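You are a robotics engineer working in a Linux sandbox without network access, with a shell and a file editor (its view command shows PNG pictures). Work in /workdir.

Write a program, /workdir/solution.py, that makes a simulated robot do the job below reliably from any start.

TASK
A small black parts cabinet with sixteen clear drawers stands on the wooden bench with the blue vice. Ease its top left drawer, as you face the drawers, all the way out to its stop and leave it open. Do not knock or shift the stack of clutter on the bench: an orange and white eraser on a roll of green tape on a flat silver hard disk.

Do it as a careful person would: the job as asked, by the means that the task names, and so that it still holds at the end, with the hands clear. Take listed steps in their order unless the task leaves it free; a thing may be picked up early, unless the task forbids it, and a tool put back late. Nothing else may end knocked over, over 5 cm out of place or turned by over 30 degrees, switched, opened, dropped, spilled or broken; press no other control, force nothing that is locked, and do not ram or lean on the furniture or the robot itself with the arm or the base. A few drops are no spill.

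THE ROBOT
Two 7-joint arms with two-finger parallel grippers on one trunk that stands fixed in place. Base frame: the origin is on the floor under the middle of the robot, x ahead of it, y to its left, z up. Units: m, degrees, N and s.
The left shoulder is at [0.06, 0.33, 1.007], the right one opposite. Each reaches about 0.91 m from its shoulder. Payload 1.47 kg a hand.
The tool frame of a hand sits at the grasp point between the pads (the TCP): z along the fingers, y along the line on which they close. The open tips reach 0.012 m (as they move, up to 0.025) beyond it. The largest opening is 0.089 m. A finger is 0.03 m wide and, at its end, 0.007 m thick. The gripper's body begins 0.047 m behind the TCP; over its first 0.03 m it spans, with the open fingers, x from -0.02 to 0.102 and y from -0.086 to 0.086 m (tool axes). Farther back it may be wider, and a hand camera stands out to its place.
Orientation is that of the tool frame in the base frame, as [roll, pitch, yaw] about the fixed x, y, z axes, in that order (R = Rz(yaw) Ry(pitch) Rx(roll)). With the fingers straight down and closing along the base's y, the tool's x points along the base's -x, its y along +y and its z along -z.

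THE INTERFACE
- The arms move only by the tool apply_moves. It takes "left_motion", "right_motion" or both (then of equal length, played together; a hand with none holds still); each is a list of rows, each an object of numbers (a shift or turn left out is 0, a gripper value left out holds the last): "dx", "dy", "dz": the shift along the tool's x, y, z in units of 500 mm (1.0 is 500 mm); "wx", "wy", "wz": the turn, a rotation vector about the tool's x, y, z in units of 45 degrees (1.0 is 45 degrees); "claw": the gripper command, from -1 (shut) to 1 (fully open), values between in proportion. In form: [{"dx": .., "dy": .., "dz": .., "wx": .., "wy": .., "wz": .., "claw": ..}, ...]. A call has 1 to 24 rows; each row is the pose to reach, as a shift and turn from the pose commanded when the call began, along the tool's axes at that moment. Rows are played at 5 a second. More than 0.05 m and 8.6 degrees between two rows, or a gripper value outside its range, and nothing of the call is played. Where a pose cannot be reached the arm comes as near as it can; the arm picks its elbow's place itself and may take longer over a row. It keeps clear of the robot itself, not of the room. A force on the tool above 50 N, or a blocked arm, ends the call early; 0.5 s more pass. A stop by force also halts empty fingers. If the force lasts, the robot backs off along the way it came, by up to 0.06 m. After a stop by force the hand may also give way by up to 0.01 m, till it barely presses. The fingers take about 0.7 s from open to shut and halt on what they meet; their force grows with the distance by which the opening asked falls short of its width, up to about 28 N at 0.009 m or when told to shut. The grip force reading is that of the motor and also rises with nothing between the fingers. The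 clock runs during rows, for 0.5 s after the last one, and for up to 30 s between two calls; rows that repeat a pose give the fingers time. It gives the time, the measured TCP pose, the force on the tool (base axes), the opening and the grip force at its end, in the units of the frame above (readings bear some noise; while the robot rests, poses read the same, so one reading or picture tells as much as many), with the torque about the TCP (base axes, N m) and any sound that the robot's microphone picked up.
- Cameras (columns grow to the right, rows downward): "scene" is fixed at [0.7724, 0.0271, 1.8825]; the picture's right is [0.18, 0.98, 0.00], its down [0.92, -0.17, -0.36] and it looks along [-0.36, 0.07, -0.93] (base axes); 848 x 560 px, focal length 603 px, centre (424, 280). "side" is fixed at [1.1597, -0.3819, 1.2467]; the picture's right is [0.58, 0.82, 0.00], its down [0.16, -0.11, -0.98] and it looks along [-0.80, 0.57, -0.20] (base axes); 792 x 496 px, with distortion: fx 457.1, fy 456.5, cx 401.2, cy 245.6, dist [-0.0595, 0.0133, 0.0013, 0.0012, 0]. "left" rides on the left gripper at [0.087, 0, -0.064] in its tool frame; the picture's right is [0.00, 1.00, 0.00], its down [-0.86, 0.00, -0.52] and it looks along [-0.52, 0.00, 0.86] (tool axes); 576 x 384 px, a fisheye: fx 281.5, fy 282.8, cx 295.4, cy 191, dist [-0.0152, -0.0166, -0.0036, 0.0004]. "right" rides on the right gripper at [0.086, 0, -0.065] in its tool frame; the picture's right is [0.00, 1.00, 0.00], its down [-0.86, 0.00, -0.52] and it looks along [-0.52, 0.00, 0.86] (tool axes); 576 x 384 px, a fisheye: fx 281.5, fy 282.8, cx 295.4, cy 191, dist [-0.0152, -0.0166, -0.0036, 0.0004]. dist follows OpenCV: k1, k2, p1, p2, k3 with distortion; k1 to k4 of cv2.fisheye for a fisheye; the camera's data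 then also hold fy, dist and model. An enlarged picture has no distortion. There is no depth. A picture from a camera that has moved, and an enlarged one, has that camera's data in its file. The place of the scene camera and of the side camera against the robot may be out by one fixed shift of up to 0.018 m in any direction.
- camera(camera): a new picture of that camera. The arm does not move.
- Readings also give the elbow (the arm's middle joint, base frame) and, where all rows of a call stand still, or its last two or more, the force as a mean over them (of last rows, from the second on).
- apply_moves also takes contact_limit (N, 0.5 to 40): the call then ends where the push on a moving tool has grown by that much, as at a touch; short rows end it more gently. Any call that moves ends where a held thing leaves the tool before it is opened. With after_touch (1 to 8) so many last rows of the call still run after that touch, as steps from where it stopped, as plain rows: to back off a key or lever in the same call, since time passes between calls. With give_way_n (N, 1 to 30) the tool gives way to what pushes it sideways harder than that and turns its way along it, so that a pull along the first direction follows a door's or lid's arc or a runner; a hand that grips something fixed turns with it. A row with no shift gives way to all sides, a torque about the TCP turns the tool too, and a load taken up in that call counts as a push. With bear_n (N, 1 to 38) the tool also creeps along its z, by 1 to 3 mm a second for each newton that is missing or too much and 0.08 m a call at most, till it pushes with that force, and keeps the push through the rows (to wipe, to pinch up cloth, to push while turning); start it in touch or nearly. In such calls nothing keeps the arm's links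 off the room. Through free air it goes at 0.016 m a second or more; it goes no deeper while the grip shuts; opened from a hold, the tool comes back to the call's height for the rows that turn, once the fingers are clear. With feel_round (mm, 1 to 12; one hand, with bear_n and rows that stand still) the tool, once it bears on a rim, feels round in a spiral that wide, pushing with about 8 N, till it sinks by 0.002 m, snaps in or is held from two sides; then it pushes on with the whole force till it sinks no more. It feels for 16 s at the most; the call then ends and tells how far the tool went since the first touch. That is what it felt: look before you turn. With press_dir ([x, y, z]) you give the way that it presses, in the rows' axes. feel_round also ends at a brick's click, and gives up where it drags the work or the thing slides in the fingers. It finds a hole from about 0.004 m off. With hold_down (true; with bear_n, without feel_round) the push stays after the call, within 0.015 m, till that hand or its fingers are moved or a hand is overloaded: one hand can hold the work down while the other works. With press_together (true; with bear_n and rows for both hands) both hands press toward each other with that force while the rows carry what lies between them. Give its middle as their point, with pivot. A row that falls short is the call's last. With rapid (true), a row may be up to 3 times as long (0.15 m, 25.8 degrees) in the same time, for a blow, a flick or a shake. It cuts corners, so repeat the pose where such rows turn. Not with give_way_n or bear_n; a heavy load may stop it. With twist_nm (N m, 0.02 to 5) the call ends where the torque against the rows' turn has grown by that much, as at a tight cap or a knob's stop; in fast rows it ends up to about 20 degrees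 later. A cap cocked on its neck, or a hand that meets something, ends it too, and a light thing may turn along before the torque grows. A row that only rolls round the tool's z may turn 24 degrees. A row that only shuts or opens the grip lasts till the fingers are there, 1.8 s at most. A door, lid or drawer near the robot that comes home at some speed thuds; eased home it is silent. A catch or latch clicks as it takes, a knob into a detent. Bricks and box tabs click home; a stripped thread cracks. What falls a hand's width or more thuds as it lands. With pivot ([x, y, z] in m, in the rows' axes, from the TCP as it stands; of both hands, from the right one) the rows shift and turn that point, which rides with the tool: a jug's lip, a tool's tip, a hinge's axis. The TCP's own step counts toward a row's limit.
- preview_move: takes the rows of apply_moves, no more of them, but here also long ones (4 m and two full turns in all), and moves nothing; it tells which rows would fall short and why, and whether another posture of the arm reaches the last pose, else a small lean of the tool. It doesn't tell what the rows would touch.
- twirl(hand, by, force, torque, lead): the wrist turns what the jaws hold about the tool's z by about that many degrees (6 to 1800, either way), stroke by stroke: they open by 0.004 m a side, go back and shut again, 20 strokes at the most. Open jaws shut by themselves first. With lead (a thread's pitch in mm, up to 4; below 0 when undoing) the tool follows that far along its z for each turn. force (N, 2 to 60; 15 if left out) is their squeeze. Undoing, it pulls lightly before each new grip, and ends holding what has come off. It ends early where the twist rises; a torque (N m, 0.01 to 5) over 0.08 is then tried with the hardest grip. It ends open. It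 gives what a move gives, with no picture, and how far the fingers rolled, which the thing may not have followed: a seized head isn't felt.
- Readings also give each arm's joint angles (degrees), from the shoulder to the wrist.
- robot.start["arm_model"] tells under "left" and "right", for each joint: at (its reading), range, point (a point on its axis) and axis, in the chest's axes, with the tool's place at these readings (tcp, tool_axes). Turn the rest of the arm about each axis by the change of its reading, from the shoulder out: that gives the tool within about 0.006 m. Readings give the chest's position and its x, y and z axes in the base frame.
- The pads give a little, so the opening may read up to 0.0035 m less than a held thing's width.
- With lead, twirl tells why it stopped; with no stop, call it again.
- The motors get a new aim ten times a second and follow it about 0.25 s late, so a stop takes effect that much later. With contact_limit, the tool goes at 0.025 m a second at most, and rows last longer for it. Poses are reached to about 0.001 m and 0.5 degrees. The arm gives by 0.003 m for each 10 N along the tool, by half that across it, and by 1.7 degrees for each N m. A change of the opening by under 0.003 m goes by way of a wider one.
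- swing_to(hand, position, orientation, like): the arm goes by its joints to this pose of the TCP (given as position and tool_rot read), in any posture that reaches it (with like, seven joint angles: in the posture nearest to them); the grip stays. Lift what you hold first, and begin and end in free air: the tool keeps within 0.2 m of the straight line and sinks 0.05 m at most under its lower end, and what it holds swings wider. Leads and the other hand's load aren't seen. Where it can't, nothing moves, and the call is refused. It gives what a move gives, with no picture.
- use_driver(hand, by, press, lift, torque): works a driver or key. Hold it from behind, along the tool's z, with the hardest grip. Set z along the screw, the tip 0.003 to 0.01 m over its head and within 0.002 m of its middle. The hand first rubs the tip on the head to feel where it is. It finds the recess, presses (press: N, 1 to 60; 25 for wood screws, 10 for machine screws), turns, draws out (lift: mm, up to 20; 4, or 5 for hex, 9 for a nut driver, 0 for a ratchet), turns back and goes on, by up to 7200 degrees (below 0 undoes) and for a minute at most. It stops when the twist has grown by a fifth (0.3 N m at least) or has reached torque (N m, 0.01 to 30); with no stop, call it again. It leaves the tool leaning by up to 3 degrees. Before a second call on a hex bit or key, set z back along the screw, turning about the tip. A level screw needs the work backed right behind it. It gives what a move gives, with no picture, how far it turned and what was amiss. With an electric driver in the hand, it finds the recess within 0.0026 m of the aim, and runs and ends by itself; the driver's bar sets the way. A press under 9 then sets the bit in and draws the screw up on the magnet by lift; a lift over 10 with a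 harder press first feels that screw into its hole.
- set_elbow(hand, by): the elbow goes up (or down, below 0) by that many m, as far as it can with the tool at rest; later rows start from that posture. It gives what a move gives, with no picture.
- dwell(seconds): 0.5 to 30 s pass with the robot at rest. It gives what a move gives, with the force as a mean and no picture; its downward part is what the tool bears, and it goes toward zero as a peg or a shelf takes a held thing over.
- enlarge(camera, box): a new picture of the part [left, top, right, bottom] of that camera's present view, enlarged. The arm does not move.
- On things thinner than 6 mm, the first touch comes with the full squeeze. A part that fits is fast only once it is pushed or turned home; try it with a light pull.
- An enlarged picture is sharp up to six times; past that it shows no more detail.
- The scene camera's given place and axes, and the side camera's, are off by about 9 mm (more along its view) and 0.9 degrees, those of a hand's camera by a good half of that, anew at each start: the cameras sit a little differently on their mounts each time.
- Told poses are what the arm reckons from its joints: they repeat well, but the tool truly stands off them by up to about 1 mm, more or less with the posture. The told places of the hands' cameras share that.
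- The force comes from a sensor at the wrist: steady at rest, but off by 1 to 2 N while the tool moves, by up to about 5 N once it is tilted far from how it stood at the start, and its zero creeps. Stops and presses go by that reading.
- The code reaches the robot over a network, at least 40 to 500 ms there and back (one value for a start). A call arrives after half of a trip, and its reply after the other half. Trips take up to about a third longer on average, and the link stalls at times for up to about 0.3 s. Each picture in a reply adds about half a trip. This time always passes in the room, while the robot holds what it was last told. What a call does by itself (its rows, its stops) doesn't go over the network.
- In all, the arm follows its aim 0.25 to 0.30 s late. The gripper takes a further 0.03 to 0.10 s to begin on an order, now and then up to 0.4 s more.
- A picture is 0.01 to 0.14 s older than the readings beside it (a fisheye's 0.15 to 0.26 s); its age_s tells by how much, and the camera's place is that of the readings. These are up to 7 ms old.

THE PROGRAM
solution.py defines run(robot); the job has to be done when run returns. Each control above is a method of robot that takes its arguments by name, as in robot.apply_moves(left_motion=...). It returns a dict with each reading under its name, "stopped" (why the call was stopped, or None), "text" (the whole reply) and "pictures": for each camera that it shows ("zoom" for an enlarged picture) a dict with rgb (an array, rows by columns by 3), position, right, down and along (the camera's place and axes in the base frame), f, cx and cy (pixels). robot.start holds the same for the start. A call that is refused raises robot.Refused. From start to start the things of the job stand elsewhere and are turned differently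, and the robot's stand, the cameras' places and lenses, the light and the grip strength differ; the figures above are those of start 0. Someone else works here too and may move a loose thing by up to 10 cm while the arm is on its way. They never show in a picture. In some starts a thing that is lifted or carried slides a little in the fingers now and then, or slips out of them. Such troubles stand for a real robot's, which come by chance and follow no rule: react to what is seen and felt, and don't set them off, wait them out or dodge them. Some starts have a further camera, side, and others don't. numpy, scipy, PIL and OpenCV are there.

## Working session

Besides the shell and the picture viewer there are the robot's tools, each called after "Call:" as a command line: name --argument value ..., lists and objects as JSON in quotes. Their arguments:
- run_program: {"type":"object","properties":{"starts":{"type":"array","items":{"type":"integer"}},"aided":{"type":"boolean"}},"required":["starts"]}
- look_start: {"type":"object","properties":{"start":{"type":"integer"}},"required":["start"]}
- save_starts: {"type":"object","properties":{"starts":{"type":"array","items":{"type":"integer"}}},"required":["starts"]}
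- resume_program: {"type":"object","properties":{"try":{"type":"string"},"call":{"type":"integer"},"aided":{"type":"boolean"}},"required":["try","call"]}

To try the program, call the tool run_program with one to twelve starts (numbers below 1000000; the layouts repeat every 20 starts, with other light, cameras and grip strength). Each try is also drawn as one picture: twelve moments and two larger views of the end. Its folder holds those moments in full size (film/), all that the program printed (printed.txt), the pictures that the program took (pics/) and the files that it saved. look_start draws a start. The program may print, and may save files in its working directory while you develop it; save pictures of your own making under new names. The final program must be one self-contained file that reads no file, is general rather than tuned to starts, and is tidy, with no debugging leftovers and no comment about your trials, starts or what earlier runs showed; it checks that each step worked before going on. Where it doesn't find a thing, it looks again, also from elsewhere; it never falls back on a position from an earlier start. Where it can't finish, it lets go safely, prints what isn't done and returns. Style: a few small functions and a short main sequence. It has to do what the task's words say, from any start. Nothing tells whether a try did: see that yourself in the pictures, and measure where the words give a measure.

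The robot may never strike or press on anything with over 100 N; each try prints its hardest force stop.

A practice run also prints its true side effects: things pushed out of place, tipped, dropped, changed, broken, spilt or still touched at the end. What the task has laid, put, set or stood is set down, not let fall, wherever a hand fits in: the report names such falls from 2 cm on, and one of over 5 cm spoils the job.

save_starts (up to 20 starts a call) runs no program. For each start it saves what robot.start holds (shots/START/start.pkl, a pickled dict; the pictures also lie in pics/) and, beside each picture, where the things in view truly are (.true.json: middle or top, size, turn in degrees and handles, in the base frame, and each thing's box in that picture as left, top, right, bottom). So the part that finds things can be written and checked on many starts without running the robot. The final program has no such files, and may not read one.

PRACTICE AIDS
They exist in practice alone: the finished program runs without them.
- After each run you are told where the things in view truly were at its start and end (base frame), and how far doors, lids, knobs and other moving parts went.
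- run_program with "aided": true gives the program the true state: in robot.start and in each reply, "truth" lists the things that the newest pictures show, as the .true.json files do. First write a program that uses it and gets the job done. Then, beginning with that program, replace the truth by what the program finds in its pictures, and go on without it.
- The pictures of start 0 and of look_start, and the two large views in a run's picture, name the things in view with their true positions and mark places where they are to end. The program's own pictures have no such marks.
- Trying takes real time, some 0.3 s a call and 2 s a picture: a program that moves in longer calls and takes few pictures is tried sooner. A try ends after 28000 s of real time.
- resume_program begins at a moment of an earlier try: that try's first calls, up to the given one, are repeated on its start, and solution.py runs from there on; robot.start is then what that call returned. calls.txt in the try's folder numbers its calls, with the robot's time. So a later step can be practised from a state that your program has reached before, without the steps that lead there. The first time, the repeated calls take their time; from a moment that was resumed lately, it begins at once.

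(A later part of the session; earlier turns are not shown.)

Call:
run_program --starts '[81207,152348,233469,314590,405611,496732,587853,678974,760095,851216,942337,999978]'

```text
start 81207: the program ran to its end; ended at 90 s after 50 calls; force stops 0; side effects: none; picture: runs/013_start81207/film.png
truly, at the start (base frame, m): top left parts cabinet drawer middle [0.756, 0.212, 1.128], slid to 0.0 (shut 0.0, open 0.125); laptop hard disk middle [0.567, -0.211, 0.883], turned 45.0 degrees; insulating tape middle [0.567, -0.21, 0.896], turned 45.0 degrees; eraser middle [0.57, -0.214, 0.912], turned 45.0 degrees; vice jaw middle [0.392, -0.145, 0.95], slid to -0.0 (shut 0.0, open 0.08); vice screw bar middle [0.339, -0.198, 0.926], turned to -0.0 degrees (shut 0.0, open 200.0)
truly, at the end (base frame, m): top left parts cabinet drawer middle [0.668, 0.124, 1.128], slid to 0.1248 (shut 0.0, open 0.125); laptop hard disk middle [0.567, -0.211, 0.883], turned 45.0 degrees; insulating tape middle [0.567, -0.21, 0.896], turned 45.0 degrees; eraser middle [0.57, -0.214, 0.912], turned 45.0 degrees; usb stick middle [0.669, 0.125, 1.115], turned 45.0 degrees; vice jaw middle [0.392, -0.145, 0.95], slid to -0.0 (shut 0.0, open 0.08); memory module middle [0.733, 0.189, 1.039], turned 133.0 degrees; memory module middle [0.801, 0.12, 1.039], turned 134.0 degrees; second left parts cabinet drawer middle [0.756, 0.212, 1.055], slid to 0.0 (shut 0.0, open 0.125); top second parts cabinet drawer middle [0.825, 0.144, 1.128], slid to 0.0 (shut 0.0, open 0.125); block battery middle [0.826, 0.145, 1.135], turned 49.0 degrees; second second parts cabinet drawer middle [0.825, 0.144, 1.055], slid to 0.0 (shut 0.0, open 0.125); spare wireless card middle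 [0.74, 0.196, 0.966], turned 135.0 degrees; third left parts cabinet drawer middle [0.756, 0.212, 0.982], slid to 0.0 (shut 0.0, open 0.125); memory module middle [0.775, 0.231, 1.039], turned 132.0 degrees; aa battery middle [0.873, 0.091, 1.118], turned 45.0 degrees
truly, parts that move: top left parts cabinet drawer slides from 0 (shut) to 125 (open) mm: 0 at the start, 0 to 124.8 on the way, 124.8 at the end; vice jaw slides from 0 (shut) to 80 (open) mm: -0 at the start, -0 to -0 on the way, -0 at the end; vice screw bar turns from 0 (shut) to 200 (open) degrees: -0 at the start, -0 to -0 on the way, -0 at the end; top second parts cabinet drawer slides from 0 (shut) to 125 (open) mm: 0 at the start, 0 to 0 on the way, 0 at the end; second left parts cabinet drawer slides from 0 (shut) to 125 (open) mm: 0 at the start, 0 to 0 on the way, 0 at the end; second second parts cabinet drawer slides from 0 (shut) to 125 (open) mm: 0 at the start, 0 to 0 on the way, 0 at the end; top third parts cabinet drawer slides from 0 (shut) to 125 (open) mm: 0 at the start, 0 to 0 on the way, 0 at the end; third left parts cabinet drawer slides from 0 (shut) to 125 (open) mm: 0 at the start, 0 to 0 on the way, 0 at the end
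The top left drawer stands open at its stop, 0.124 m out.

start 152348: the program ran to its end; ended at 84 s after 43 calls; force stops 0; side effects: none; picture: runs/013_start152348/film.png
truly, at the start (base frame, m): top left parts cabinet drawer middle [0.756, 0.212, 1.128], slid to 0.0 (shut 0.0, open 0.125); laptop hard disk middle [0.652, -0.072, 0.883], turned 45.0 degrees; insulating tape middle [0.651, -0.072, 0.896], turned 45.0 degrees; eraser middle [0.655, -0.075, 0.912], turned 45.0 degrees; vice jaw middle [0.392, -0.145, 0.95], slid to -0.0 (shut 0.0, open 0.08); vice screw bar middle [0.339, -0.198, 0.926], turned to -0.0 degrees (shut 0.0, open 200.0)
truly, at the end (base frame, m): top left parts cabinet drawer middle [0.668, 0.124, 1.128], slid to 0.1247 (shut 0.0, open 0.125); laptop hard disk middle [0.652, -0.072, 0.883], turned 45.0 degrees; insulating tape middle [0.651, -0.072, 0.896], turned 45.0 degrees; eraser middle [0.655, -0.075, 0.912], turned 45.0 degrees; usb stick middle [0.669, 0.125, 1.115], turned 45.0 degrees; vice jaw middle [0.392, -0.145, 0.95], slid to -0.0 (shut 0.0, open 0.08); memory module middle [0.733, 0.189, 1.039], turned 133.0 degrees; memory module middle [0.801, 0.12, 1.039], turned 134.0 degrees; second left parts cabinet drawer middle [0.756, 0.212, 1.055], slid to 0.0 (shut 0.0, open 0.125); top second parts cabinet drawer middle [0.825, 0.144, 1.128], slid to 0.0 (shut 0.0, open 0.125); block battery middle [0.826, 0.145, 1.135], turned 49.0 degrees; second second parts cabinet drawer middle [0.825, 0.144, 1.055], slid to 0.0 (shut 0.0, open 0.125); spare wireless card middle [0.74, 0.196, 0.966], turned 135.0 degrees; third left parts cabinet drawer middle [0.756, 0.212, 0.982], slid to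 0.0 (shut 0.0, open 0.125); memory module middle [0.775, 0.231, 1.039], turned 132.0 degrees; aa battery middle [0.873, 0.091, 1.118], turned 45.0 degrees
truly, parts that move: top left parts cabinet drawer slides from 0 (shut) to 125 (open) mm: 0 at the start, 0 to 124.8 on the way, 124.7 at the end; vice jaw slides from 0 (shut) to 80 (open) mm: -0 at the start, -0 to -0 on the way, -0 at the end; vice screw bar turns from 0 (shut) to 200 (open) degrees: -0 at the start, -0 to -0 on the way, -0 at the end; top second parts cabinet drawer slides from 0 (shut) to 125 (open) mm: 0 at the start, 0 to 0 on the way, 0 at the end; second left parts cabinet drawer slides from 0 (shut) to 125 (open) mm: 0 at the start, 0 to 0 on the way, 0 at the end; second second parts cabinet drawer slides from 0 (shut) to 125 (open) mm: 0 at the start, 0 to 0 on the way, 0 at the end; top third parts cabinet drawer slides from 0 (shut) to 125 (open) mm: 0 at the start, 0 to 0 on the way, 0 at the end; third left parts cabinet drawer slides from 0 (shut) to 125 (open) mm: 0 at the start, 0 to 0 on the way, 0 at the end
The top left drawer stands open at its stop, 0.124 m out.

start 233469: the program ran to its end; ended at 92 s after 48 calls; force stops 0; side effects: none; picture: runs/013_start233469/film.png
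truly, at the start (base frame, m): top left parts cabinet drawer middle [0.756, 0.212, 1.128], slid to 0.0 (shut 0.0, open 0.125); laptop hard disk middle [0.751, -0.171, 0.883], turned 45.0 degrees; insulating tape middle [0.75, -0.171, 0.896], turned 45.0 degrees; eraser middle [0.754, -0.174, 0.912], turned 45.0 degrees; vice jaw middle [0.392, -0.145, 0.95], slid to -0.0 (shut 0.0, open 0.08); vice screw bar middle [0.339, -0.198, 0.926], turned to -0.0 degrees (shut 0.0, open 200.0)
truly, at the end (base frame, m): top left parts cabinet drawer middle [0.668, 0.124, 1.128], slid to 0.1248 (shut 0.0, open 0.125); laptop hard disk middle [0.751, -0.171, 0.883], turned 45.0 degrees; insulating tape middle [0.75, -0.171, 0.896], turned 45.0 degrees; eraser middle [0.754, -0.174, 0.912], turned 45.0 degrees; usb stick middle [0.669, 0.125, 1.115], turned 45.0 degrees; vice jaw middle [0.392, -0.145, 0.95], slid to -0.0 (shut 0.0, open 0.08); memory module middle [0.733, 0.189, 1.039], turned 133.0 degrees; memory module middle [0.801, 0.12, 1.039], turned 134.0 degrees; second left parts cabinet drawer middle [0.756, 0.212, 1.055], slid to 0.0 (shut 0.0, open 0.125); top second parts cabinet drawer middle [0.825, 0.144, 1.128], slid to 0.0 (shut 0.0, open 0.125); block battery middle [0.826, 0.145, 1.135], turned 49.0 degrees; second second parts cabinet drawer middle [0.825, 0.144, 1.055], slid to 0.0 (shut 0.0, open 0.125); spare wireless card middle [0.74, 0.196, 0.966], turned 135.0 degrees; third left parts cabinet drawer middle [0.756, 0.212, 0.982], slid to 0.0 (shut 0.0, open 0.125); memory module middle [0.775, 0.231, 1.039], turned 132.0 degrees; aa battery middle [0.873, 0.091, 1.118], turned 45.0 degrees
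truly, parts that move: top left parts cabinet drawer slides from 0 (shut) to 125 (open) mm: 0 at the start, 0 to 124.8 on the way, 124.8 at the end; vice jaw slides from 0 (shut) to 80 (open) mm: -0 at the start, -0 to -0 on the way, -0 at the end; vice screw bar turns from 0 (shut) to 200 (open) degrees: -0 at the start, -0 to -0 on the way, -0 at the end; top second parts cabinet drawer slides from 0 (shut) to 125 (open) mm: 0 at the start, 0 to 0 on the way, 0 at the end; second left parts cabinet drawer slides from 0 (shut) to 125 (open) mm: 0 at the start, 0 to 0 on the way, 0 at the end; second second parts cabinet drawer slides from 0 (shut) to 125 (open) mm: 0 at the start, 0 to 0 on the way, 0 at the end; top third parts cabinet drawer slides from 0 (shut) to 125 (open) mm: 0 at the start, 0 to 0 on the way, 0 at the end; third left parts cabinet drawer slides from 0 (shut) to 125 (open) mm: 0 at the start, 0 to 0 on the way, 0 at the end
The top left drawer stands open at its stop, 0.124 m out.

start 314590: the program ran to its end; ended at 99 s after 43 calls; force stops 0; side effects: none; picture: runs/013_start314590/film.png
truly, at the start (base frame, m): top left parts cabinet drawer middle [0.756, 0.212, 1.128], slid to 0.0 (shut 0.0, open 0.125); laptop hard disk middle [0.762, -0.016, 0.883], turned 45.0 degrees; insulating tape middle [0.762, -0.015, 0.896], turned 45.0 degrees; eraser middle [0.765, -0.018, 0.912], turned 45.0 degrees; vice jaw middle [0.392, -0.145, 0.95], slid to -0.0 (shut 0.0, open 0.08); vice screw bar middle [0.339, -0.198, 0.926], turned to -0.0 degrees (shut 0.0, open 200.0); memory module middle [0.733, 0.189, 1.039], turned 133.0 degrees
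truly, at the end (base frame, m): top left parts cabinet drawer middle [0.668, 0.124, 1.128], slid to 0.1248 (shut 0.0, open 0.125); laptop hard disk middle [0.762, -0.016, 0.883], turned 45.0 degrees; insulating tape middle [0.762, -0.015, 0.896], turned 45.0 degrees; eraser middle [0.765, -0.018, 0.912], turned 45.0 degrees; usb stick middle [0.669, 0.125, 1.115], turned 45.0 degrees; vice jaw middle [0.392, -0.145, 0.95], slid to -0.0 (shut 0.0, open 0.08); memory module middle [0.733, 0.189, 1.039], turned 133.0 degrees; memory module middle [0.801, 0.12, 1.039], turned 134.0 degrees; second left parts cabinet drawer middle [0.756, 0.212, 1.055], slid to 0.0 (shut 0.0, open 0.125); top second parts cabinet drawer middle [0.825, 0.144, 1.128], slid to 0.0 (shut 0.0, open 0.125); block battery middle [0.826, 0.145, 1.135], turned 49.0 degrees; second second parts cabinet drawer middle [0.825, 0.144, 1.055], slid to 0.0 (shut 0.0, open 0.125); spare wireless card middle [0.74, 0.196, 0.966], turned 135.0 degrees; third left parts cabinet drawer middle [0.756, 0.212, 0.982], slid to 0.0 (shut 0.0, open 0.125); memory module middle [0.775, 0.231, 1.039], turned 132.0 degrees; aa battery middle [0.873, 0.091, 1.118], turned 45.0 degrees
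truly, parts that move: top left parts cabinet drawer slides from 0 (shut) to 125 (open) mm: 0 at the start, 0 to 124.8 on the way, 124.8 at the end; vice jaw slides from 0 (shut) to 80 (open) mm: -0 at the start, -0 to -0 on the way, -0 at the end; vice screw bar turns from 0 (shut) to 200 (open) degrees: -0 at the start, -0 to -0 on the way, -0 at the end; top second parts cabinet drawer slides from 0 (shut) to 125 (open) mm: 0 at the start, 0 to 0 on the way, 0 at the end; second left parts cabinet drawer slides from 0 (shut) to 125 (open) mm: 0 at the start, 0 to 0 on the way, 0 at the end; second second parts cabinet drawer slides from 0 (shut) to 125 (open) mm: 0 at the start, 0 to 0 on the way, 0 at the end; top third parts cabinet drawer slides from 0 (shut) to 125 (open) mm: 0 at the start, 0 to 0 on the way, 0 at the end; third left parts cabinet drawer slides from 0 (shut) to 125 (open) mm: 0 at the start, 0 to 0 on the way, 0 at the end
The top left drawer stands open at its stop, 0.124 m out.

start 405611: the program ran to its end; ended at 84 s after 40 calls; force stops 0; side effects: none; picture: runs/013_start405611/film.png
truly, at the start (base frame, m): top left parts cabinet drawer middle [0.756, 0.212, 1.128], slid to 0.0 (shut 0.0, open 0.125); laptop hard disk middle [0.722, -0.056, 0.883], turned 45.0 degrees; insulating tape middle [0.721, -0.055, 0.896], turned 45.0 degrees; eraser middle [0.725, -0.059, 0.912], turned 45.0 degrees; vice jaw middle [0.392, -0.145, 0.95], slid to -0.0 (shut 0.0, open 0.08); vice screw bar middle [0.339, -0.198, 0.926], turned to -0.0 degrees (shut 0.0, open 200.0)
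truly, at the end (base frame, m): top left parts cabinet drawer middle [0.668, 0.124, 1.128], slid to 0.1248 (shut 0.0, open 0.125); laptop hard disk middle [0.722, -0.056, 0.883], turned 45.0 degrees; insulating tape middle [0.721, -0.055, 0.896], turned 45.0 degrees; eraser middle [0.725, -0.059, 0.912], turned 45.0 degrees; usb stick middle [0.669, 0.125, 1.115], turned 45.0 degrees; vice jaw middle [0.392, -0.145, 0.95], slid to -0.0 (shut 0.0, open 0.08); memory module middle [0.733, 0.189, 1.039], turned 133.0 degrees; memory module middle [0.801, 0.12, 1.039], turned 134.0 degrees; second left parts cabinet drawer middle [0.756, 0.212, 1.055], slid to 0.0 (shut 0.0, open 0.125); top second parts cabinet drawer middle [0.825, 0.144, 1.128], slid to 0.0 (shut 0.0, open 0.125); block battery middle [0.826, 0.145, 1.135], turned 49.0 degrees; spare wireless card middle [0.74, 0.196, 0.966], turned 135.0 degrees; second second parts cabinet drawer middle [0.825, 0.144, 1.055], slid to 0.0 (shut 0.0, open 0.125); third left parts cabinet drawer middle [0.756, 0.212, 0.982], slid to 0.0 (shut 0.0, open 0.125); memory module middle [0.775, 0.231, 1.039], turned 132.0 degrees; aa battery middle [0.873, 0.091, 1.118], turned 45.0 degrees
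truly, parts that move: top left parts cabinet drawer slides from 0 (shut) to 125 (open) mm: 0 at the start, 0 to 124.8 on the way, 124.8 at the end; vice jaw slides from 0 (shut) to 80 (open) mm: -0 at the start, -0 to -0 on the way, -0 at the end; vice screw bar turns from 0 (shut) to 200 (open) degrees: -0 at the start, -0 to -0 on the way, -0 at the end; top second parts cabinet drawer slides from 0 (shut) to 125 (open) mm: 0 at the start, 0 to 0 on the way, 0 at the end; second left parts cabinet drawer slides from 0 (shut) to 125 (open) mm: 0 at the start, 0 to 0 on the way, 0 at the end; second second parts cabinet drawer slides from 0 (shut) to 125 (open) mm: 0 at the start, 0 to 0 on the way, 0 at the end; top third parts cabinet drawer slides from 0 (shut) to 125 (open) mm: 0 at the start, 0 to 0 on the way, 0 at the end; third left parts cabinet drawer slides from 0 (shut) to 125 (open) mm: 0 at the start, 0 to 0 on the way, 0 at the end
The top left drawer stands open at its stop, 0.124 m out.

start 496732: the program ran to its end; ended at 78 s after 39 calls; force stops 0; side effects: none; picture: runs/013_start496732/film.png
truly, at the start (base frame, m): top left parts cabinet drawer middle [0.756, 0.212, 1.128], slid to 0.0 (shut 0.0, open 0.125); laptop hard disk middle [0.711, -0.067, 0.883], turned 45.0 degrees; insulating tape middle [0.71, -0.067, 0.896], turned 45.0 degrees; eraser middle [0.713, -0.07, 0.912], turned 45.0 degrees; vice jaw middle [0.392, -0.145, 0.95], slid to -0.0 (shut 0.0, open 0.08); vice screw bar middle [0.339, -0.198, 0.926], turned to -0.0 degrees (shut 0.0, open 200.0)
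truly, at the end (base frame, m): top left parts cabinet drawer middle [0.668, 0.124, 1.128], slid to 0.1248 (shut 0.0, open 0.125); laptop hard disk middle [0.711, -0.067, 0.883], turned 45.0 degrees; insulating tape middle [0.71, -0.067, 0.896], turned 45.0 degrees; eraser middle [0.713, -0.07, 0.912], turned 45.0 degrees; usb stick middle [0.669, 0.125, 1.115], turned 45.0 degrees; vice jaw middle [0.392, -0.145, 0.95], slid to -0.0 (shut 0.0, open 0.08); memory module middle [0.733, 0.189, 1.039], turned 133.0 degrees; memory module middle [0.801, 0.12, 1.039], turned 134.0 degrees; second left parts cabinet drawer middle [0.756, 0.212, 1.055], slid to 0.0 (shut 0.0, open 0.125); top second parts cabinet drawer middle [0.825, 0.144, 1.128], slid to 0.0 (shut 0.0, open 0.125); block battery middle [0.826, 0.145, 1.135], turned 49.0 degrees; second second parts cabinet drawer middle [0.825, 0.144, 1.055], slid to 0.0 (shut 0.0, open 0.125); spare wireless card middle [0.74, 0.196, 0.966], turned 135.0 degrees; third left parts cabinet drawer middle [0.756, 0.212, 0.982], slid to 0.0 (shut 0.0, open 0.125); memory module middle [0.775, 0.231, 1.039], turned 132.0 degrees; aa battery middle [0.873, 0.091, 1.118], turned 45.0 degrees
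truly, parts that move: top left parts cabinet drawer slides from 0 (shut) to 125 (open) mm: 0 at the start, 0 to 124.8 on the way, 124.8 at the end; vice jaw slides from 0 (shut) to 80 (open) mm: -0 at the start, -0 to -0 on the way, -0 at the end; vice screw bar turns from 0 (shut) to 200 (open) degrees: -0 at the start, -0 to -0 on the way, -0 at the end; top second parts cabinet drawer slides from 0 (shut) to 125 (open) mm: 0 at the start, 0 to 0 on the way, 0 at the end; second left parts cabinet drawer slides from 0 (shut) to 125 (open) mm: 0 at the start, 0 to 0 on the way, 0 at the end; second second parts cabinet drawer slides from 0 (shut) to 125 (open) mm: 0 at the start, 0 to 0 on the way, 0 at the end; top third parts cabinet drawer slides from 0 (shut) to 125 (open) mm: 0 at the start, 0 to 0 on the way, 0 at the end; third left parts cabinet drawer slides from 0 (shut) to 125 (open) mm: 0 at the start, 0 to 0 on the way, 0 at the end
The top left drawer stands open at its stop, 0.124 m out.

start 587853: the program ran to its end; ended at 88 s after 44 calls; force stops 0; side effects: none; picture: runs/013_start587853/film.png
truly, at the start (base frame, m): top left parts cabinet drawer middle [0.756, 0.212, 1.128], slid to 0.0 (shut 0.0, open 0.125); laptop hard disk middle [0.764, -0.185, 0.883], turned 45.0 degrees; insulating tape middle [0.764, -0.184, 0.896], turned 45.0 degrees; eraser middle [0.767, -0.187, 0.912], turned 45.0 degrees; vice jaw middle [0.392, -0.145, 0.95], slid to -0.0 (shut 0.0, open 0.08); vice screw bar middle [0.339, -0.198, 0.926], turned to -0.0 degrees (shut 0.0, open 200.0)
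truly, at the end (base frame, m): top left parts cabinet drawer middle [0.668, 0.124, 1.128], slid to 0.1248 (shut 0.0, open 0.125); laptop hard disk middle [0.764, -0.185, 0.883], turned 45.0 degrees; insulating tape middle [0.764, -0.184, 0.896], turned 45.0 degrees; eraser middle [0.767, -0.187, 0.912], turned 45.0 degrees; usb stick middle [0.669, 0.125, 1.115], turned 45.0 degrees; vice jaw middle [0.392, -0.145, 0.95], slid to -0.0 (shut 0.0, open 0.08); memory module middle [0.733, 0.189, 1.039], turned 133.0 degrees; memory module middle [0.801, 0.12, 1.039], turned 134.0 degrees; second left parts cabinet drawer middle [0.756, 0.212, 1.055], slid to 0.0 (shut 0.0, open 0.125); top second parts cabinet drawer middle [0.825, 0.144, 1.128], slid to 0.0 (shut 0.0, open 0.125); block battery middle [0.826, 0.145, 1.135], turned 49.0 degrees; spare wireless card middle [0.74, 0.196, 0.966], turned 135.0 degrees; second second parts cabinet drawer middle [0.825, 0.144, 1.055], slid to 0.0 (shut 0.0, open 0.125); third left parts cabinet drawer middle [0.756, 0.212, 0.982], slid to 0.0 (shut 0.0, open 0.125); memory module middle [0.775, 0.231, 1.039], turned 132.0 degrees; aa battery middle [0.873, 0.091, 1.118], turned 45.0 degrees
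truly, parts that move: top left parts cabinet drawer slides from 0 (shut) to 125 (open) mm: 0 at the start, 0 to 124.8 on the way, 124.8 at the end; vice jaw slides from 0 (shut) to 80 (open) mm: -0 at the start, -0 to -0 on the way, -0 at the end; vice screw bar turns from 0 (shut) to 200 (open) degrees: -0 at the start, -0 to -0 on the way, -0 at the end; top second parts cabinet drawer slides from 0 (shut) to 125 (open) mm: 0 at the start, 0 to 0 on the way, 0 at the end; second left parts cabinet drawer slides from 0 (shut) to 125 (open) mm: 0 at the start, 0 to 0 on the way, 0 at the end; second second parts cabinet drawer slides from 0 (shut) to 125 (open) mm: 0 at the start, 0 to 0 on the way, 0 at the end; top third parts cabinet drawer slides from 0 (shut) to 125 (open) mm: 0 at the start, 0 to 0 on the way, 0 at the end; third left parts cabinet drawer slides from 0 (shut) to 125 (open) mm: 0 at the start, 0 to 0 on the way, 0 at the end
The top left drawer stands open at its stop, 0.123 m out.

start 678974: the program ran to its end; ended at 84 s after 48 calls; force stops 0; side effects: none; picture: runs/013_start678974/film.png
truly, at the start (base frame, m): top left parts cabinet drawer middle [0.756, 0.212, 1.128], slid to 0.0 (shut 0.0, open 0.125); laptop hard disk middle [0.576, -0.202, 0.883], turned 45.0 degrees; insulating tape middle [0.575, -0.202, 0.896], turned 45.0 degrees; eraser middle [0.578, -0.205, 0.912], turned 45.0 degrees; vice jaw middle [0.392, -0.145, 0.95], slid to -0.0 (shut 0.0, open 0.08); vice screw bar middle [0.339, -0.198, 0.926], turned to -0.0 degrees (shut 0.0, open 200.0); memory module middle [0.733, 0.189, 1.039], turned 133.0 degrees
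truly, at the end (base frame, m): top left parts cabinet drawer middle [0.668, 0.124, 1.128], slid to 0.1248 (shut 0.0, open 0.125); laptop hard disk middle [0.576, -0.202, 0.883], turned 45.0 degrees; insulating tape middle [0.575, -0.202, 0.896], turned 45.0 degrees; eraser middle [0.578, -0.205, 0.912], turned 45.0 degrees; usb stick middle [0.669, 0.125, 1.115], turned 45.0 degrees; vice jaw middle [0.392, -0.145, 0.95], slid to -0.0 (shut 0.0, open 0.08); memory module middle [0.733, 0.189, 1.039], turned 133.0 degrees; memory module middle [0.801, 0.12, 1.039], turned 134.0 degrees; second left parts cabinet drawer middle [0.756, 0.212, 1.055], slid to 0.0 (shut 0.0, open 0.125); top second parts cabinet drawer middle [0.825, 0.144, 1.128], slid to 0.0 (shut 0.0, open 0.125); block battery middle [0.826, 0.145, 1.135], turned 49.0 degrees; spare wireless card middle [0.74, 0.196, 0.966], turned 135.0 degrees; second second parts cabinet drawer middle [0.825, 0.144, 1.055], slid to 0.0 (shut 0.0, open 0.125); third left parts cabinet drawer middle [0.756, 0.212, 0.982], slid to 0.0 (shut 0.0, open 0.125); memory module middle [0.775, 0.231, 1.039], turned 132.0 degrees; aa battery middle [0.873, 0.091, 1.118], turned 45.0 degrees
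truly, parts that move: top left parts cabinet drawer slides from 0 (shut) to 125 (open) mm: 0 at the start, 0 to 124.8 on the way, 124.8 at the end; vice jaw slides from 0 (shut) to 80 (open) mm: -0 at the start, -0 to -0 on the way, -0 at the end; vice screw bar turns from 0 (shut) to 200 (open) degrees: -0 at the start, -0 to -0 on the way, -0 at the end; top second parts cabinet drawer slides from 0 (shut) to 125 (open) mm: 0 at the start, 0 to 0 on the way, 0 at the end; second left parts cabinet drawer slides from 0 (shut) to 125 (open) mm: 0 at the start, 0 to 0 on the way, 0 at the end; second second parts cabinet drawer slides from 0 (shut) to 125 (open) mm: 0 at the start, 0 to 0 on the way, 0 at the end; top third parts cabinet drawer slides from 0 (shut) to 125 (open) mm: 0 at the start, 0 to 0 on the way, 0 at the end; third left parts cabinet drawer slides from 0 (shut) to 125 (open) mm: 0 at the start, 0 to 0 on the way, 0 at the end
The top left drawer stands open at its stop, 0.122 m out.

start 760095: the program ran to its end; ended at 88 s after 46 calls; force stops 0; side effects: none; picture: runs/013_start760095/film.png
truly, at the start (base frame, m): top left parts cabinet drawer middle [0.756, 0.212, 1.128], slid to 0.0 (shut 0.0, open 0.125); laptop hard disk middle [0.581, -0.001, 0.883], turned 45.0 degrees; insulating tape middle [0.58, 0.0, 0.896], turned 45.0 degrees; eraser middle [0.583, -0.004, 0.912], turned 45.0 degrees; vice jaw middle [0.392, -0.145, 0.95], slid to -0.0 (shut 0.0, open 0.08); vice screw bar middle [0.339, -0.198, 0.926], turned to -0.0 degrees (shut 0.0, open 200.0)
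truly, at the end (base frame, m): top left parts cabinet drawer middle [0.668, 0.124, 1.128], slid to 0.1248 (shut 0.0, open 0.125); laptop hard disk middle [0.581, -0.001, 0.883], turned 45.0 degrees; insulating tape middle [0.58, 0.0, 0.896], turned 45.0 degrees; eraser middle [0.583, -0.004, 0.912], turned 45.0 degrees; usb stick middle [0.669, 0.125, 1.115], turned 45.0 degrees; vice jaw middle [0.392, -0.145, 0.95], slid to -0.0 (shut 0.0, open 0.08); memory module middle [0.733, 0.189, 1.039], turned 133.0 degrees; memory module middle [0.801, 0.12, 1.039], turned 134.0 degrees; second left parts cabinet drawer middle [0.756, 0.212, 1.055], slid to 0.0 (shut 0.0, open 0.125); top second parts cabinet drawer middle [0.825, 0.144, 1.128], slid to 0.0 (shut 0.0, open 0.125); block battery middle [0.826, 0.145, 1.135], turned 49.0 degrees; second second parts cabinet drawer middle [0.825, 0.144, 1.055], slid to 0.0 (shut 0.0, open 0.125); spare wireless card middle [0.74, 0.196, 0.966], turned 135.0 degrees; third left parts cabinet drawer middle [0.756, 0.212, 0.982], slid to 0.0 (shut 0.0, open 0.125); aa battery middle [0.873, 0.091, 1.118], turned 45.0 degrees; memory module middle [0.775, 0.231, 1.039], turned 132.0 degrees
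truly, parts that move: top left parts cabinet drawer slides from 0 (shut) to 125 (open) mm: 0 at the start, 0 to 124.8 on the way, 124.8 at the end; vice jaw slides from 0 (shut) to 80 (open) mm: -0 at the start, -0 to -0 on the way, -0 at the end; vice screw bar turns from 0 (shut) to 200 (open) degrees: -0 at the start, -0 to -0 on the way, -0 at the end; top second parts cabinet drawer slides from 0 (shut) to 125 (open) mm: 0 at the start, 0 to 0 on the way, 0 at the end; second left parts cabinet drawer slides from 0 (shut) to 125 (open) mm: 0 at the start, 0 to 0 on the way, 0 at the end; second second parts cabinet drawer slides from 0 (shut) to 125 (open) mm: 0 at the start, 0 to 0 on the way, 0 at the end; top third parts cabinet drawer slides from 0 (shut) to 125 (open) mm: 0 at the start, 0 to 0 on the way, 0 at the end; third left parts cabinet drawer slides from 0 (shut) to 125 (open) mm: 0 at the start, 0 to 0 on the way, 0 at the end
The top left drawer stands open at its stop, 0.125 m out.

start 851216: the program ran to its end; ended at 74 s after 40 calls; force stops 0; side effects: none; picture: runs/013_start851216/film.png
truly, at the start (base frame, m): top left parts cabinet drawer middle [0.756, 0.212, 1.128], slid to 0.0 (shut 0.0, open 0.125); laptop hard disk middle [0.561, -0.217, 0.883], turned 45.0 degrees; insulating tape middle [0.56, -0.217, 0.896], turned 45.0 degrees; eraser middle [0.563, -0.22, 0.912], turned 45.0 degrees; vice jaw middle [0.392, -0.145, 0.95], slid to -0.0 (shut 0.0, open 0.08); vice screw bar middle [0.339, -0.198, 0.926], turned to -0.0 degrees (shut 0.0, open 200.0)
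truly, at the end (base frame, m): top left parts cabinet drawer middle [0.668, 0.124, 1.128], slid to 0.1248 (shut 0.0, open 0.125); laptop hard disk middle [0.561, -0.217, 0.883], turned 45.0 degrees; insulating tape middle [0.56, -0.217, 0.896], turned 45.0 degrees; eraser middle [0.563, -0.22, 0.912], turned 45.0 degrees; usb stick middle [0.669, 0.125, 1.115], turned 45.0 degrees; memory module middle [0.733, 0.189, 1.039], turned 133.0 degrees; vice jaw middle [0.392, -0.145, 0.95], slid to -0.0 (shut 0.0, open 0.08); memory module middle [0.801, 0.12, 1.039], turned 135.0 degrees; second left parts cabinet drawer middle [0.756, 0.212, 1.055], slid to 0.0 (shut 0.0, open 0.125); top second parts cabinet drawer middle [0.825, 0.144, 1.128], slid to 0.0 (shut 0.0, open 0.125); block battery middle [0.826, 0.145, 1.135], turned 49.0 degrees; second second parts cabinet drawer middle [0.825, 0.144, 1.055], slid to 0.0 (shut 0.0, open 0.125); spare wireless card middle [0.74, 0.196, 0.966], turned 135.0 degrees; third left parts cabinet drawer middle [0.756, 0.212, 0.982], slid to 0.0 (shut 0.0, open 0.125); memory module middle [0.775, 0.231, 1.039], turned 132.0 degrees; aa battery middle [0.873, 0.091, 1.118], turned 45.0 degrees
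truly, parts that move: top left parts cabinet drawer slides from 0 (shut) to 125 (open) mm: 0 at the start, 0 to 124.8 on the way, 124.8 at the end; vice jaw slides from 0 (shut) to 80 (open) mm: -0 at the start, -0 to -0 on the way, -0 at the end; vice screw bar turns from 0 (shut) to 200 (open) degrees: -0 at the start, -0 to -0 on the way, -0 at the end; top second parts cabinet drawer slides from 0 (shut) to 125 (open) mm: 0 at the start, 0 to 0 on the way, 0 at the end; second left parts cabinet drawer slides from 0 (shut) to 125 (open) mm: 0 at the start, 0 to 0 on the way, 0 at the end; second second parts cabinet drawer slides from 0 (shut) to 125 (open) mm: 0 at the start, 0 to 0 on the way, 0 at the end; top third parts cabinet drawer slides from 0 (shut) to 125 (open) mm: 0 at the start, 0 to 0 on the way, 0 at the end; third left parts cabinet drawer slides from 0 (shut) to 125 (open) mm: 0 at the start, 0 to 0 on the way, 0 at the end
The top left drawer stands open at its stop, 0.124 m out.

start 942337: the program ran to its end; ended at 76 s after 39 calls; force stops 0; side effects: none; picture: runs/013_start942337/film.png
truly, at the start (base frame, m): top left parts cabinet drawer middle [0.756, 0.212, 1.128], slid to 0.0 (shut 0.0, open 0.125); laptop hard disk middle [0.561, 0.018, 0.883], turned 45.0 degrees; insulating tape middle [0.561, 0.019, 0.896], turned 45.0 degrees; eraser middle [0.564, 0.016, 0.912], turned 45.0 degrees; vice jaw middle [0.392, -0.145, 0.95], slid to -0.0 (shut 0.0, open 0.08); vice screw bar middle [0.339, -0.198, 0.926], turned to -0.0 degrees (shut 0.0, open 200.0)
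truly, at the end (base frame, m): top left parts cabinet drawer middle [0.668, 0.124, 1.128], slid to 0.1248 (shut 0.0, open 0.125); laptop hard disk middle [0.561, 0.018, 0.883], turned 45.0 degrees; insulating tape middle [0.561, 0.019, 0.896], turned 45.0 degrees; eraser middle [0.564, 0.016, 0.912], turned 45.0 degrees; usb stick middle [0.669, 0.125, 1.115], turned 45.0 degrees; vice jaw middle [0.392, -0.145, 0.95], slid to -0.0 (shut 0.0, open 0.08); memory module middle [0.733, 0.189, 1.039], turned 133.0 degrees; memory module middle [0.801, 0.12, 1.039], turned 134.0 degrees; second left parts cabinet drawer middle [0.756, 0.212, 1.055], slid to 0.0 (shut 0.0, open 0.125); top second parts cabinet drawer middle [0.825, 0.144, 1.128], slid to 0.0 (shut 0.0, open 0.125); block battery middle [0.826, 0.145, 1.135], turned 49.0 degrees; second second parts cabinet drawer middle [0.825, 0.144, 1.055], slid to 0.0 (shut 0.0, open 0.125); spare wireless card middle [0.74, 0.196, 0.966], turned 135.0 degrees; third left parts cabinet drawer middle [0.756, 0.212, 0.982], slid to 0.0 (shut 0.0, open 0.125); aa battery middle [0.873, 0.091, 1.118], turned 45.0 degrees; memory module middle [0.775, 0.231, 1.039], turned 132.0 degrees
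truly, parts that move: top left parts cabinet drawer slides from 0 (shut) to 125 (open) mm: 0 at the start, 0 to 124.8 on the way, 124.8 at the end; vice jaw slides from 0 (shut) to 80 (open) mm: -0 at the start, -0 to -0 on the way, -0 at the end; vice screw bar turns from 0 (shut) to 200 (open) degrees: -0 at the start, -0 to -0 on the way, -0 at the end; top second parts cabinet drawer slides from 0 (shut) to 125 (open) mm: 0 at the start, 0 to 0 on the way, 0 at the end; second left parts cabinet drawer slides from 0 (shut) to 125 (open) mm: 0 at the start, 0 to 0 on the way, 0 at the end; second second parts cabinet drawer slides from 0 (shut) to 125 (open) mm: 0 at the start, 0 to 0 on the way, 0 at the end; top third parts cabinet drawer slides from 0 (shut) to 125 (open) mm: 0 at the start, 0 to 0 on the way, 0 at the end; third left parts cabinet drawer slides from 0 (shut) to 125 (open) mm: 0 at the start, 0 to 0 on the way, 0 at the end
The top left drawer stands open at its stop, 0.125 m out.

start 999978: the program ran to its end; ended at 84 s after 41 calls; force stops 0; side effects: none; picture: runs/013_start999978/film.png
truly, at the start (base frame, m): top left parts cabinet drawer middle [0.756, 0.212, 1.128], slid to 0.0 (shut 0.0, open 0.125); laptop hard disk middle [0.728, -0.05, 0.883], turned 45.0 degrees; insulating tape middle [0.728, -0.049, 0.896], turned 45.0 degrees; eraser middle [0.731, -0.052, 0.912], turned 45.0 degrees; vice jaw middle [0.392, -0.145, 0.95], slid to -0.0 (shut 0.0, open 0.08); vice screw bar middle [0.339, -0.198, 0.926], turned to -0.0 degrees (shut 0.0, open 200.0)
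truly, at the end (base frame, m): top left parts cabinet drawer middle [0.668, 0.124, 1.128], slid to 0.1248 (shut 0.0, open 0.125); laptop hard disk middle [0.728, -0.05, 0.883], turned 45.0 degrees; insulating tape middle [0.728, -0.049, 0.896], turned 45.0 degrees; eraser middle [0.731, -0.052, 0.912], turned 45.0 degrees; usb stick middle [0.669, 0.125, 1.115], turned 45.0 degrees; vice jaw middle [0.392, -0.145, 0.95], slid to -0.0 (shut 0.0, open 0.08); memory module middle [0.733, 0.189, 1.039], turned 133.0 degrees; memory module middle [0.801, 0.12, 1.039], turned 134.0 degrees; second left parts cabinet drawer middle [0.756, 0.212, 1.055], slid to 0.0 (shut 0.0, open 0.125); top second parts cabinet drawer middle [0.825, 0.144, 1.128], slid to 0.0 (shut 0.0, open 0.125); block battery middle [0.826, 0.145, 1.135], turned 49.0 degrees; second second parts cabinet drawer middle [0.825, 0.144, 1.055], slid to 0.0 (shut 0.0, open 0.125); spare wireless card middle [0.74, 0.196, 0.966], turned 135.0 degrees; third left parts cabinet drawer middle [0.756, 0.212, 0.982], slid to 0.0 (shut 0.0, open 0.125); memory module middle [0.775, 0.231, 1.039], turned 132.0 degrees; aa battery middle [0.873, 0.091, 1.118], turned 45.0 degrees
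truly, parts that move: top left parts cabinet drawer slides from 0 (shut) to 125 (open) mm: 0 at the start, 0 to 124.8 on the way, 124.8 at the end; vice jaw slides from 0 (shut) to 80 (open) mm: -0 at the start, -0 to -0 on the way, -0 at the end; vice screw bar turns from 0 (shut) to 200 (open) degrees: -0 at the start, -0 to -0 on the way, -0 at the end; top second parts cabinet drawer slides from 0 (shut) to 125 (open) mm: 0 at the start, 0 to 0 on the way, 0 at the end; second left parts cabinet drawer slides from 0 (shut) to 125 (open) mm: 0 at the start, 0 to 0 on the way, 0 at the end; second second parts cabinet drawer slides from 0 (shut) to 125 (open) mm: 0 at the start, 0 to 0 on the way, 0 at the end; top third parts cabinet drawer slides from 0 (shut) to 125 (open) mm: 0 at the start, 0 to 0 on the way, 0 at the end; third left parts cabinet drawer slides from 0 (shut) to 125 (open) mm: 0 at the start, 0 to 0 on the way, 0 at the end
The top left drawer stands open at its stop, 0.125 m out.
```

View /workdir/runs/012_start2041/film.png

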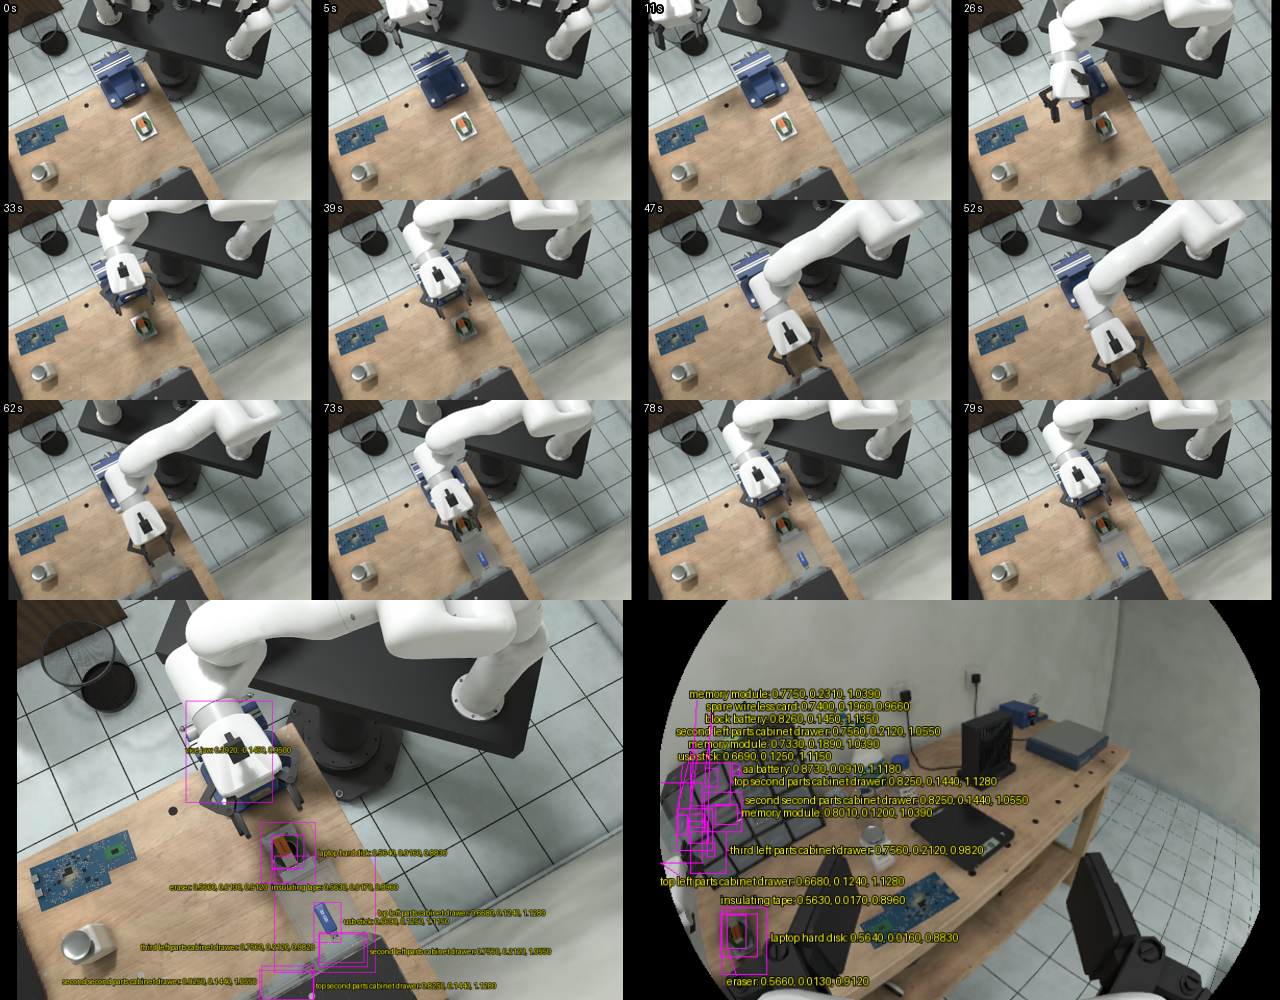

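```bash
cd /workdir; cmp dev/main.py solution.py && echo same; grep -nE "open\(|pickle|truth|imwrite|np\.load|\.save" solution.py; grep -n "print" solution.py; wc -l solution.py; python3 -m pyflakes solution.py 2>&1 | head
```

```text
same
399:            print(f"Attempt given up: {trouble}.")
415:        print(f"The top left drawer stands open at its stop, {travel:.3f} m out.")
417:        print(f"Not done: the top left drawer is not open to its stop, as {trouble}.")
417 solution.py
python3.13: No module named pyflakes
```

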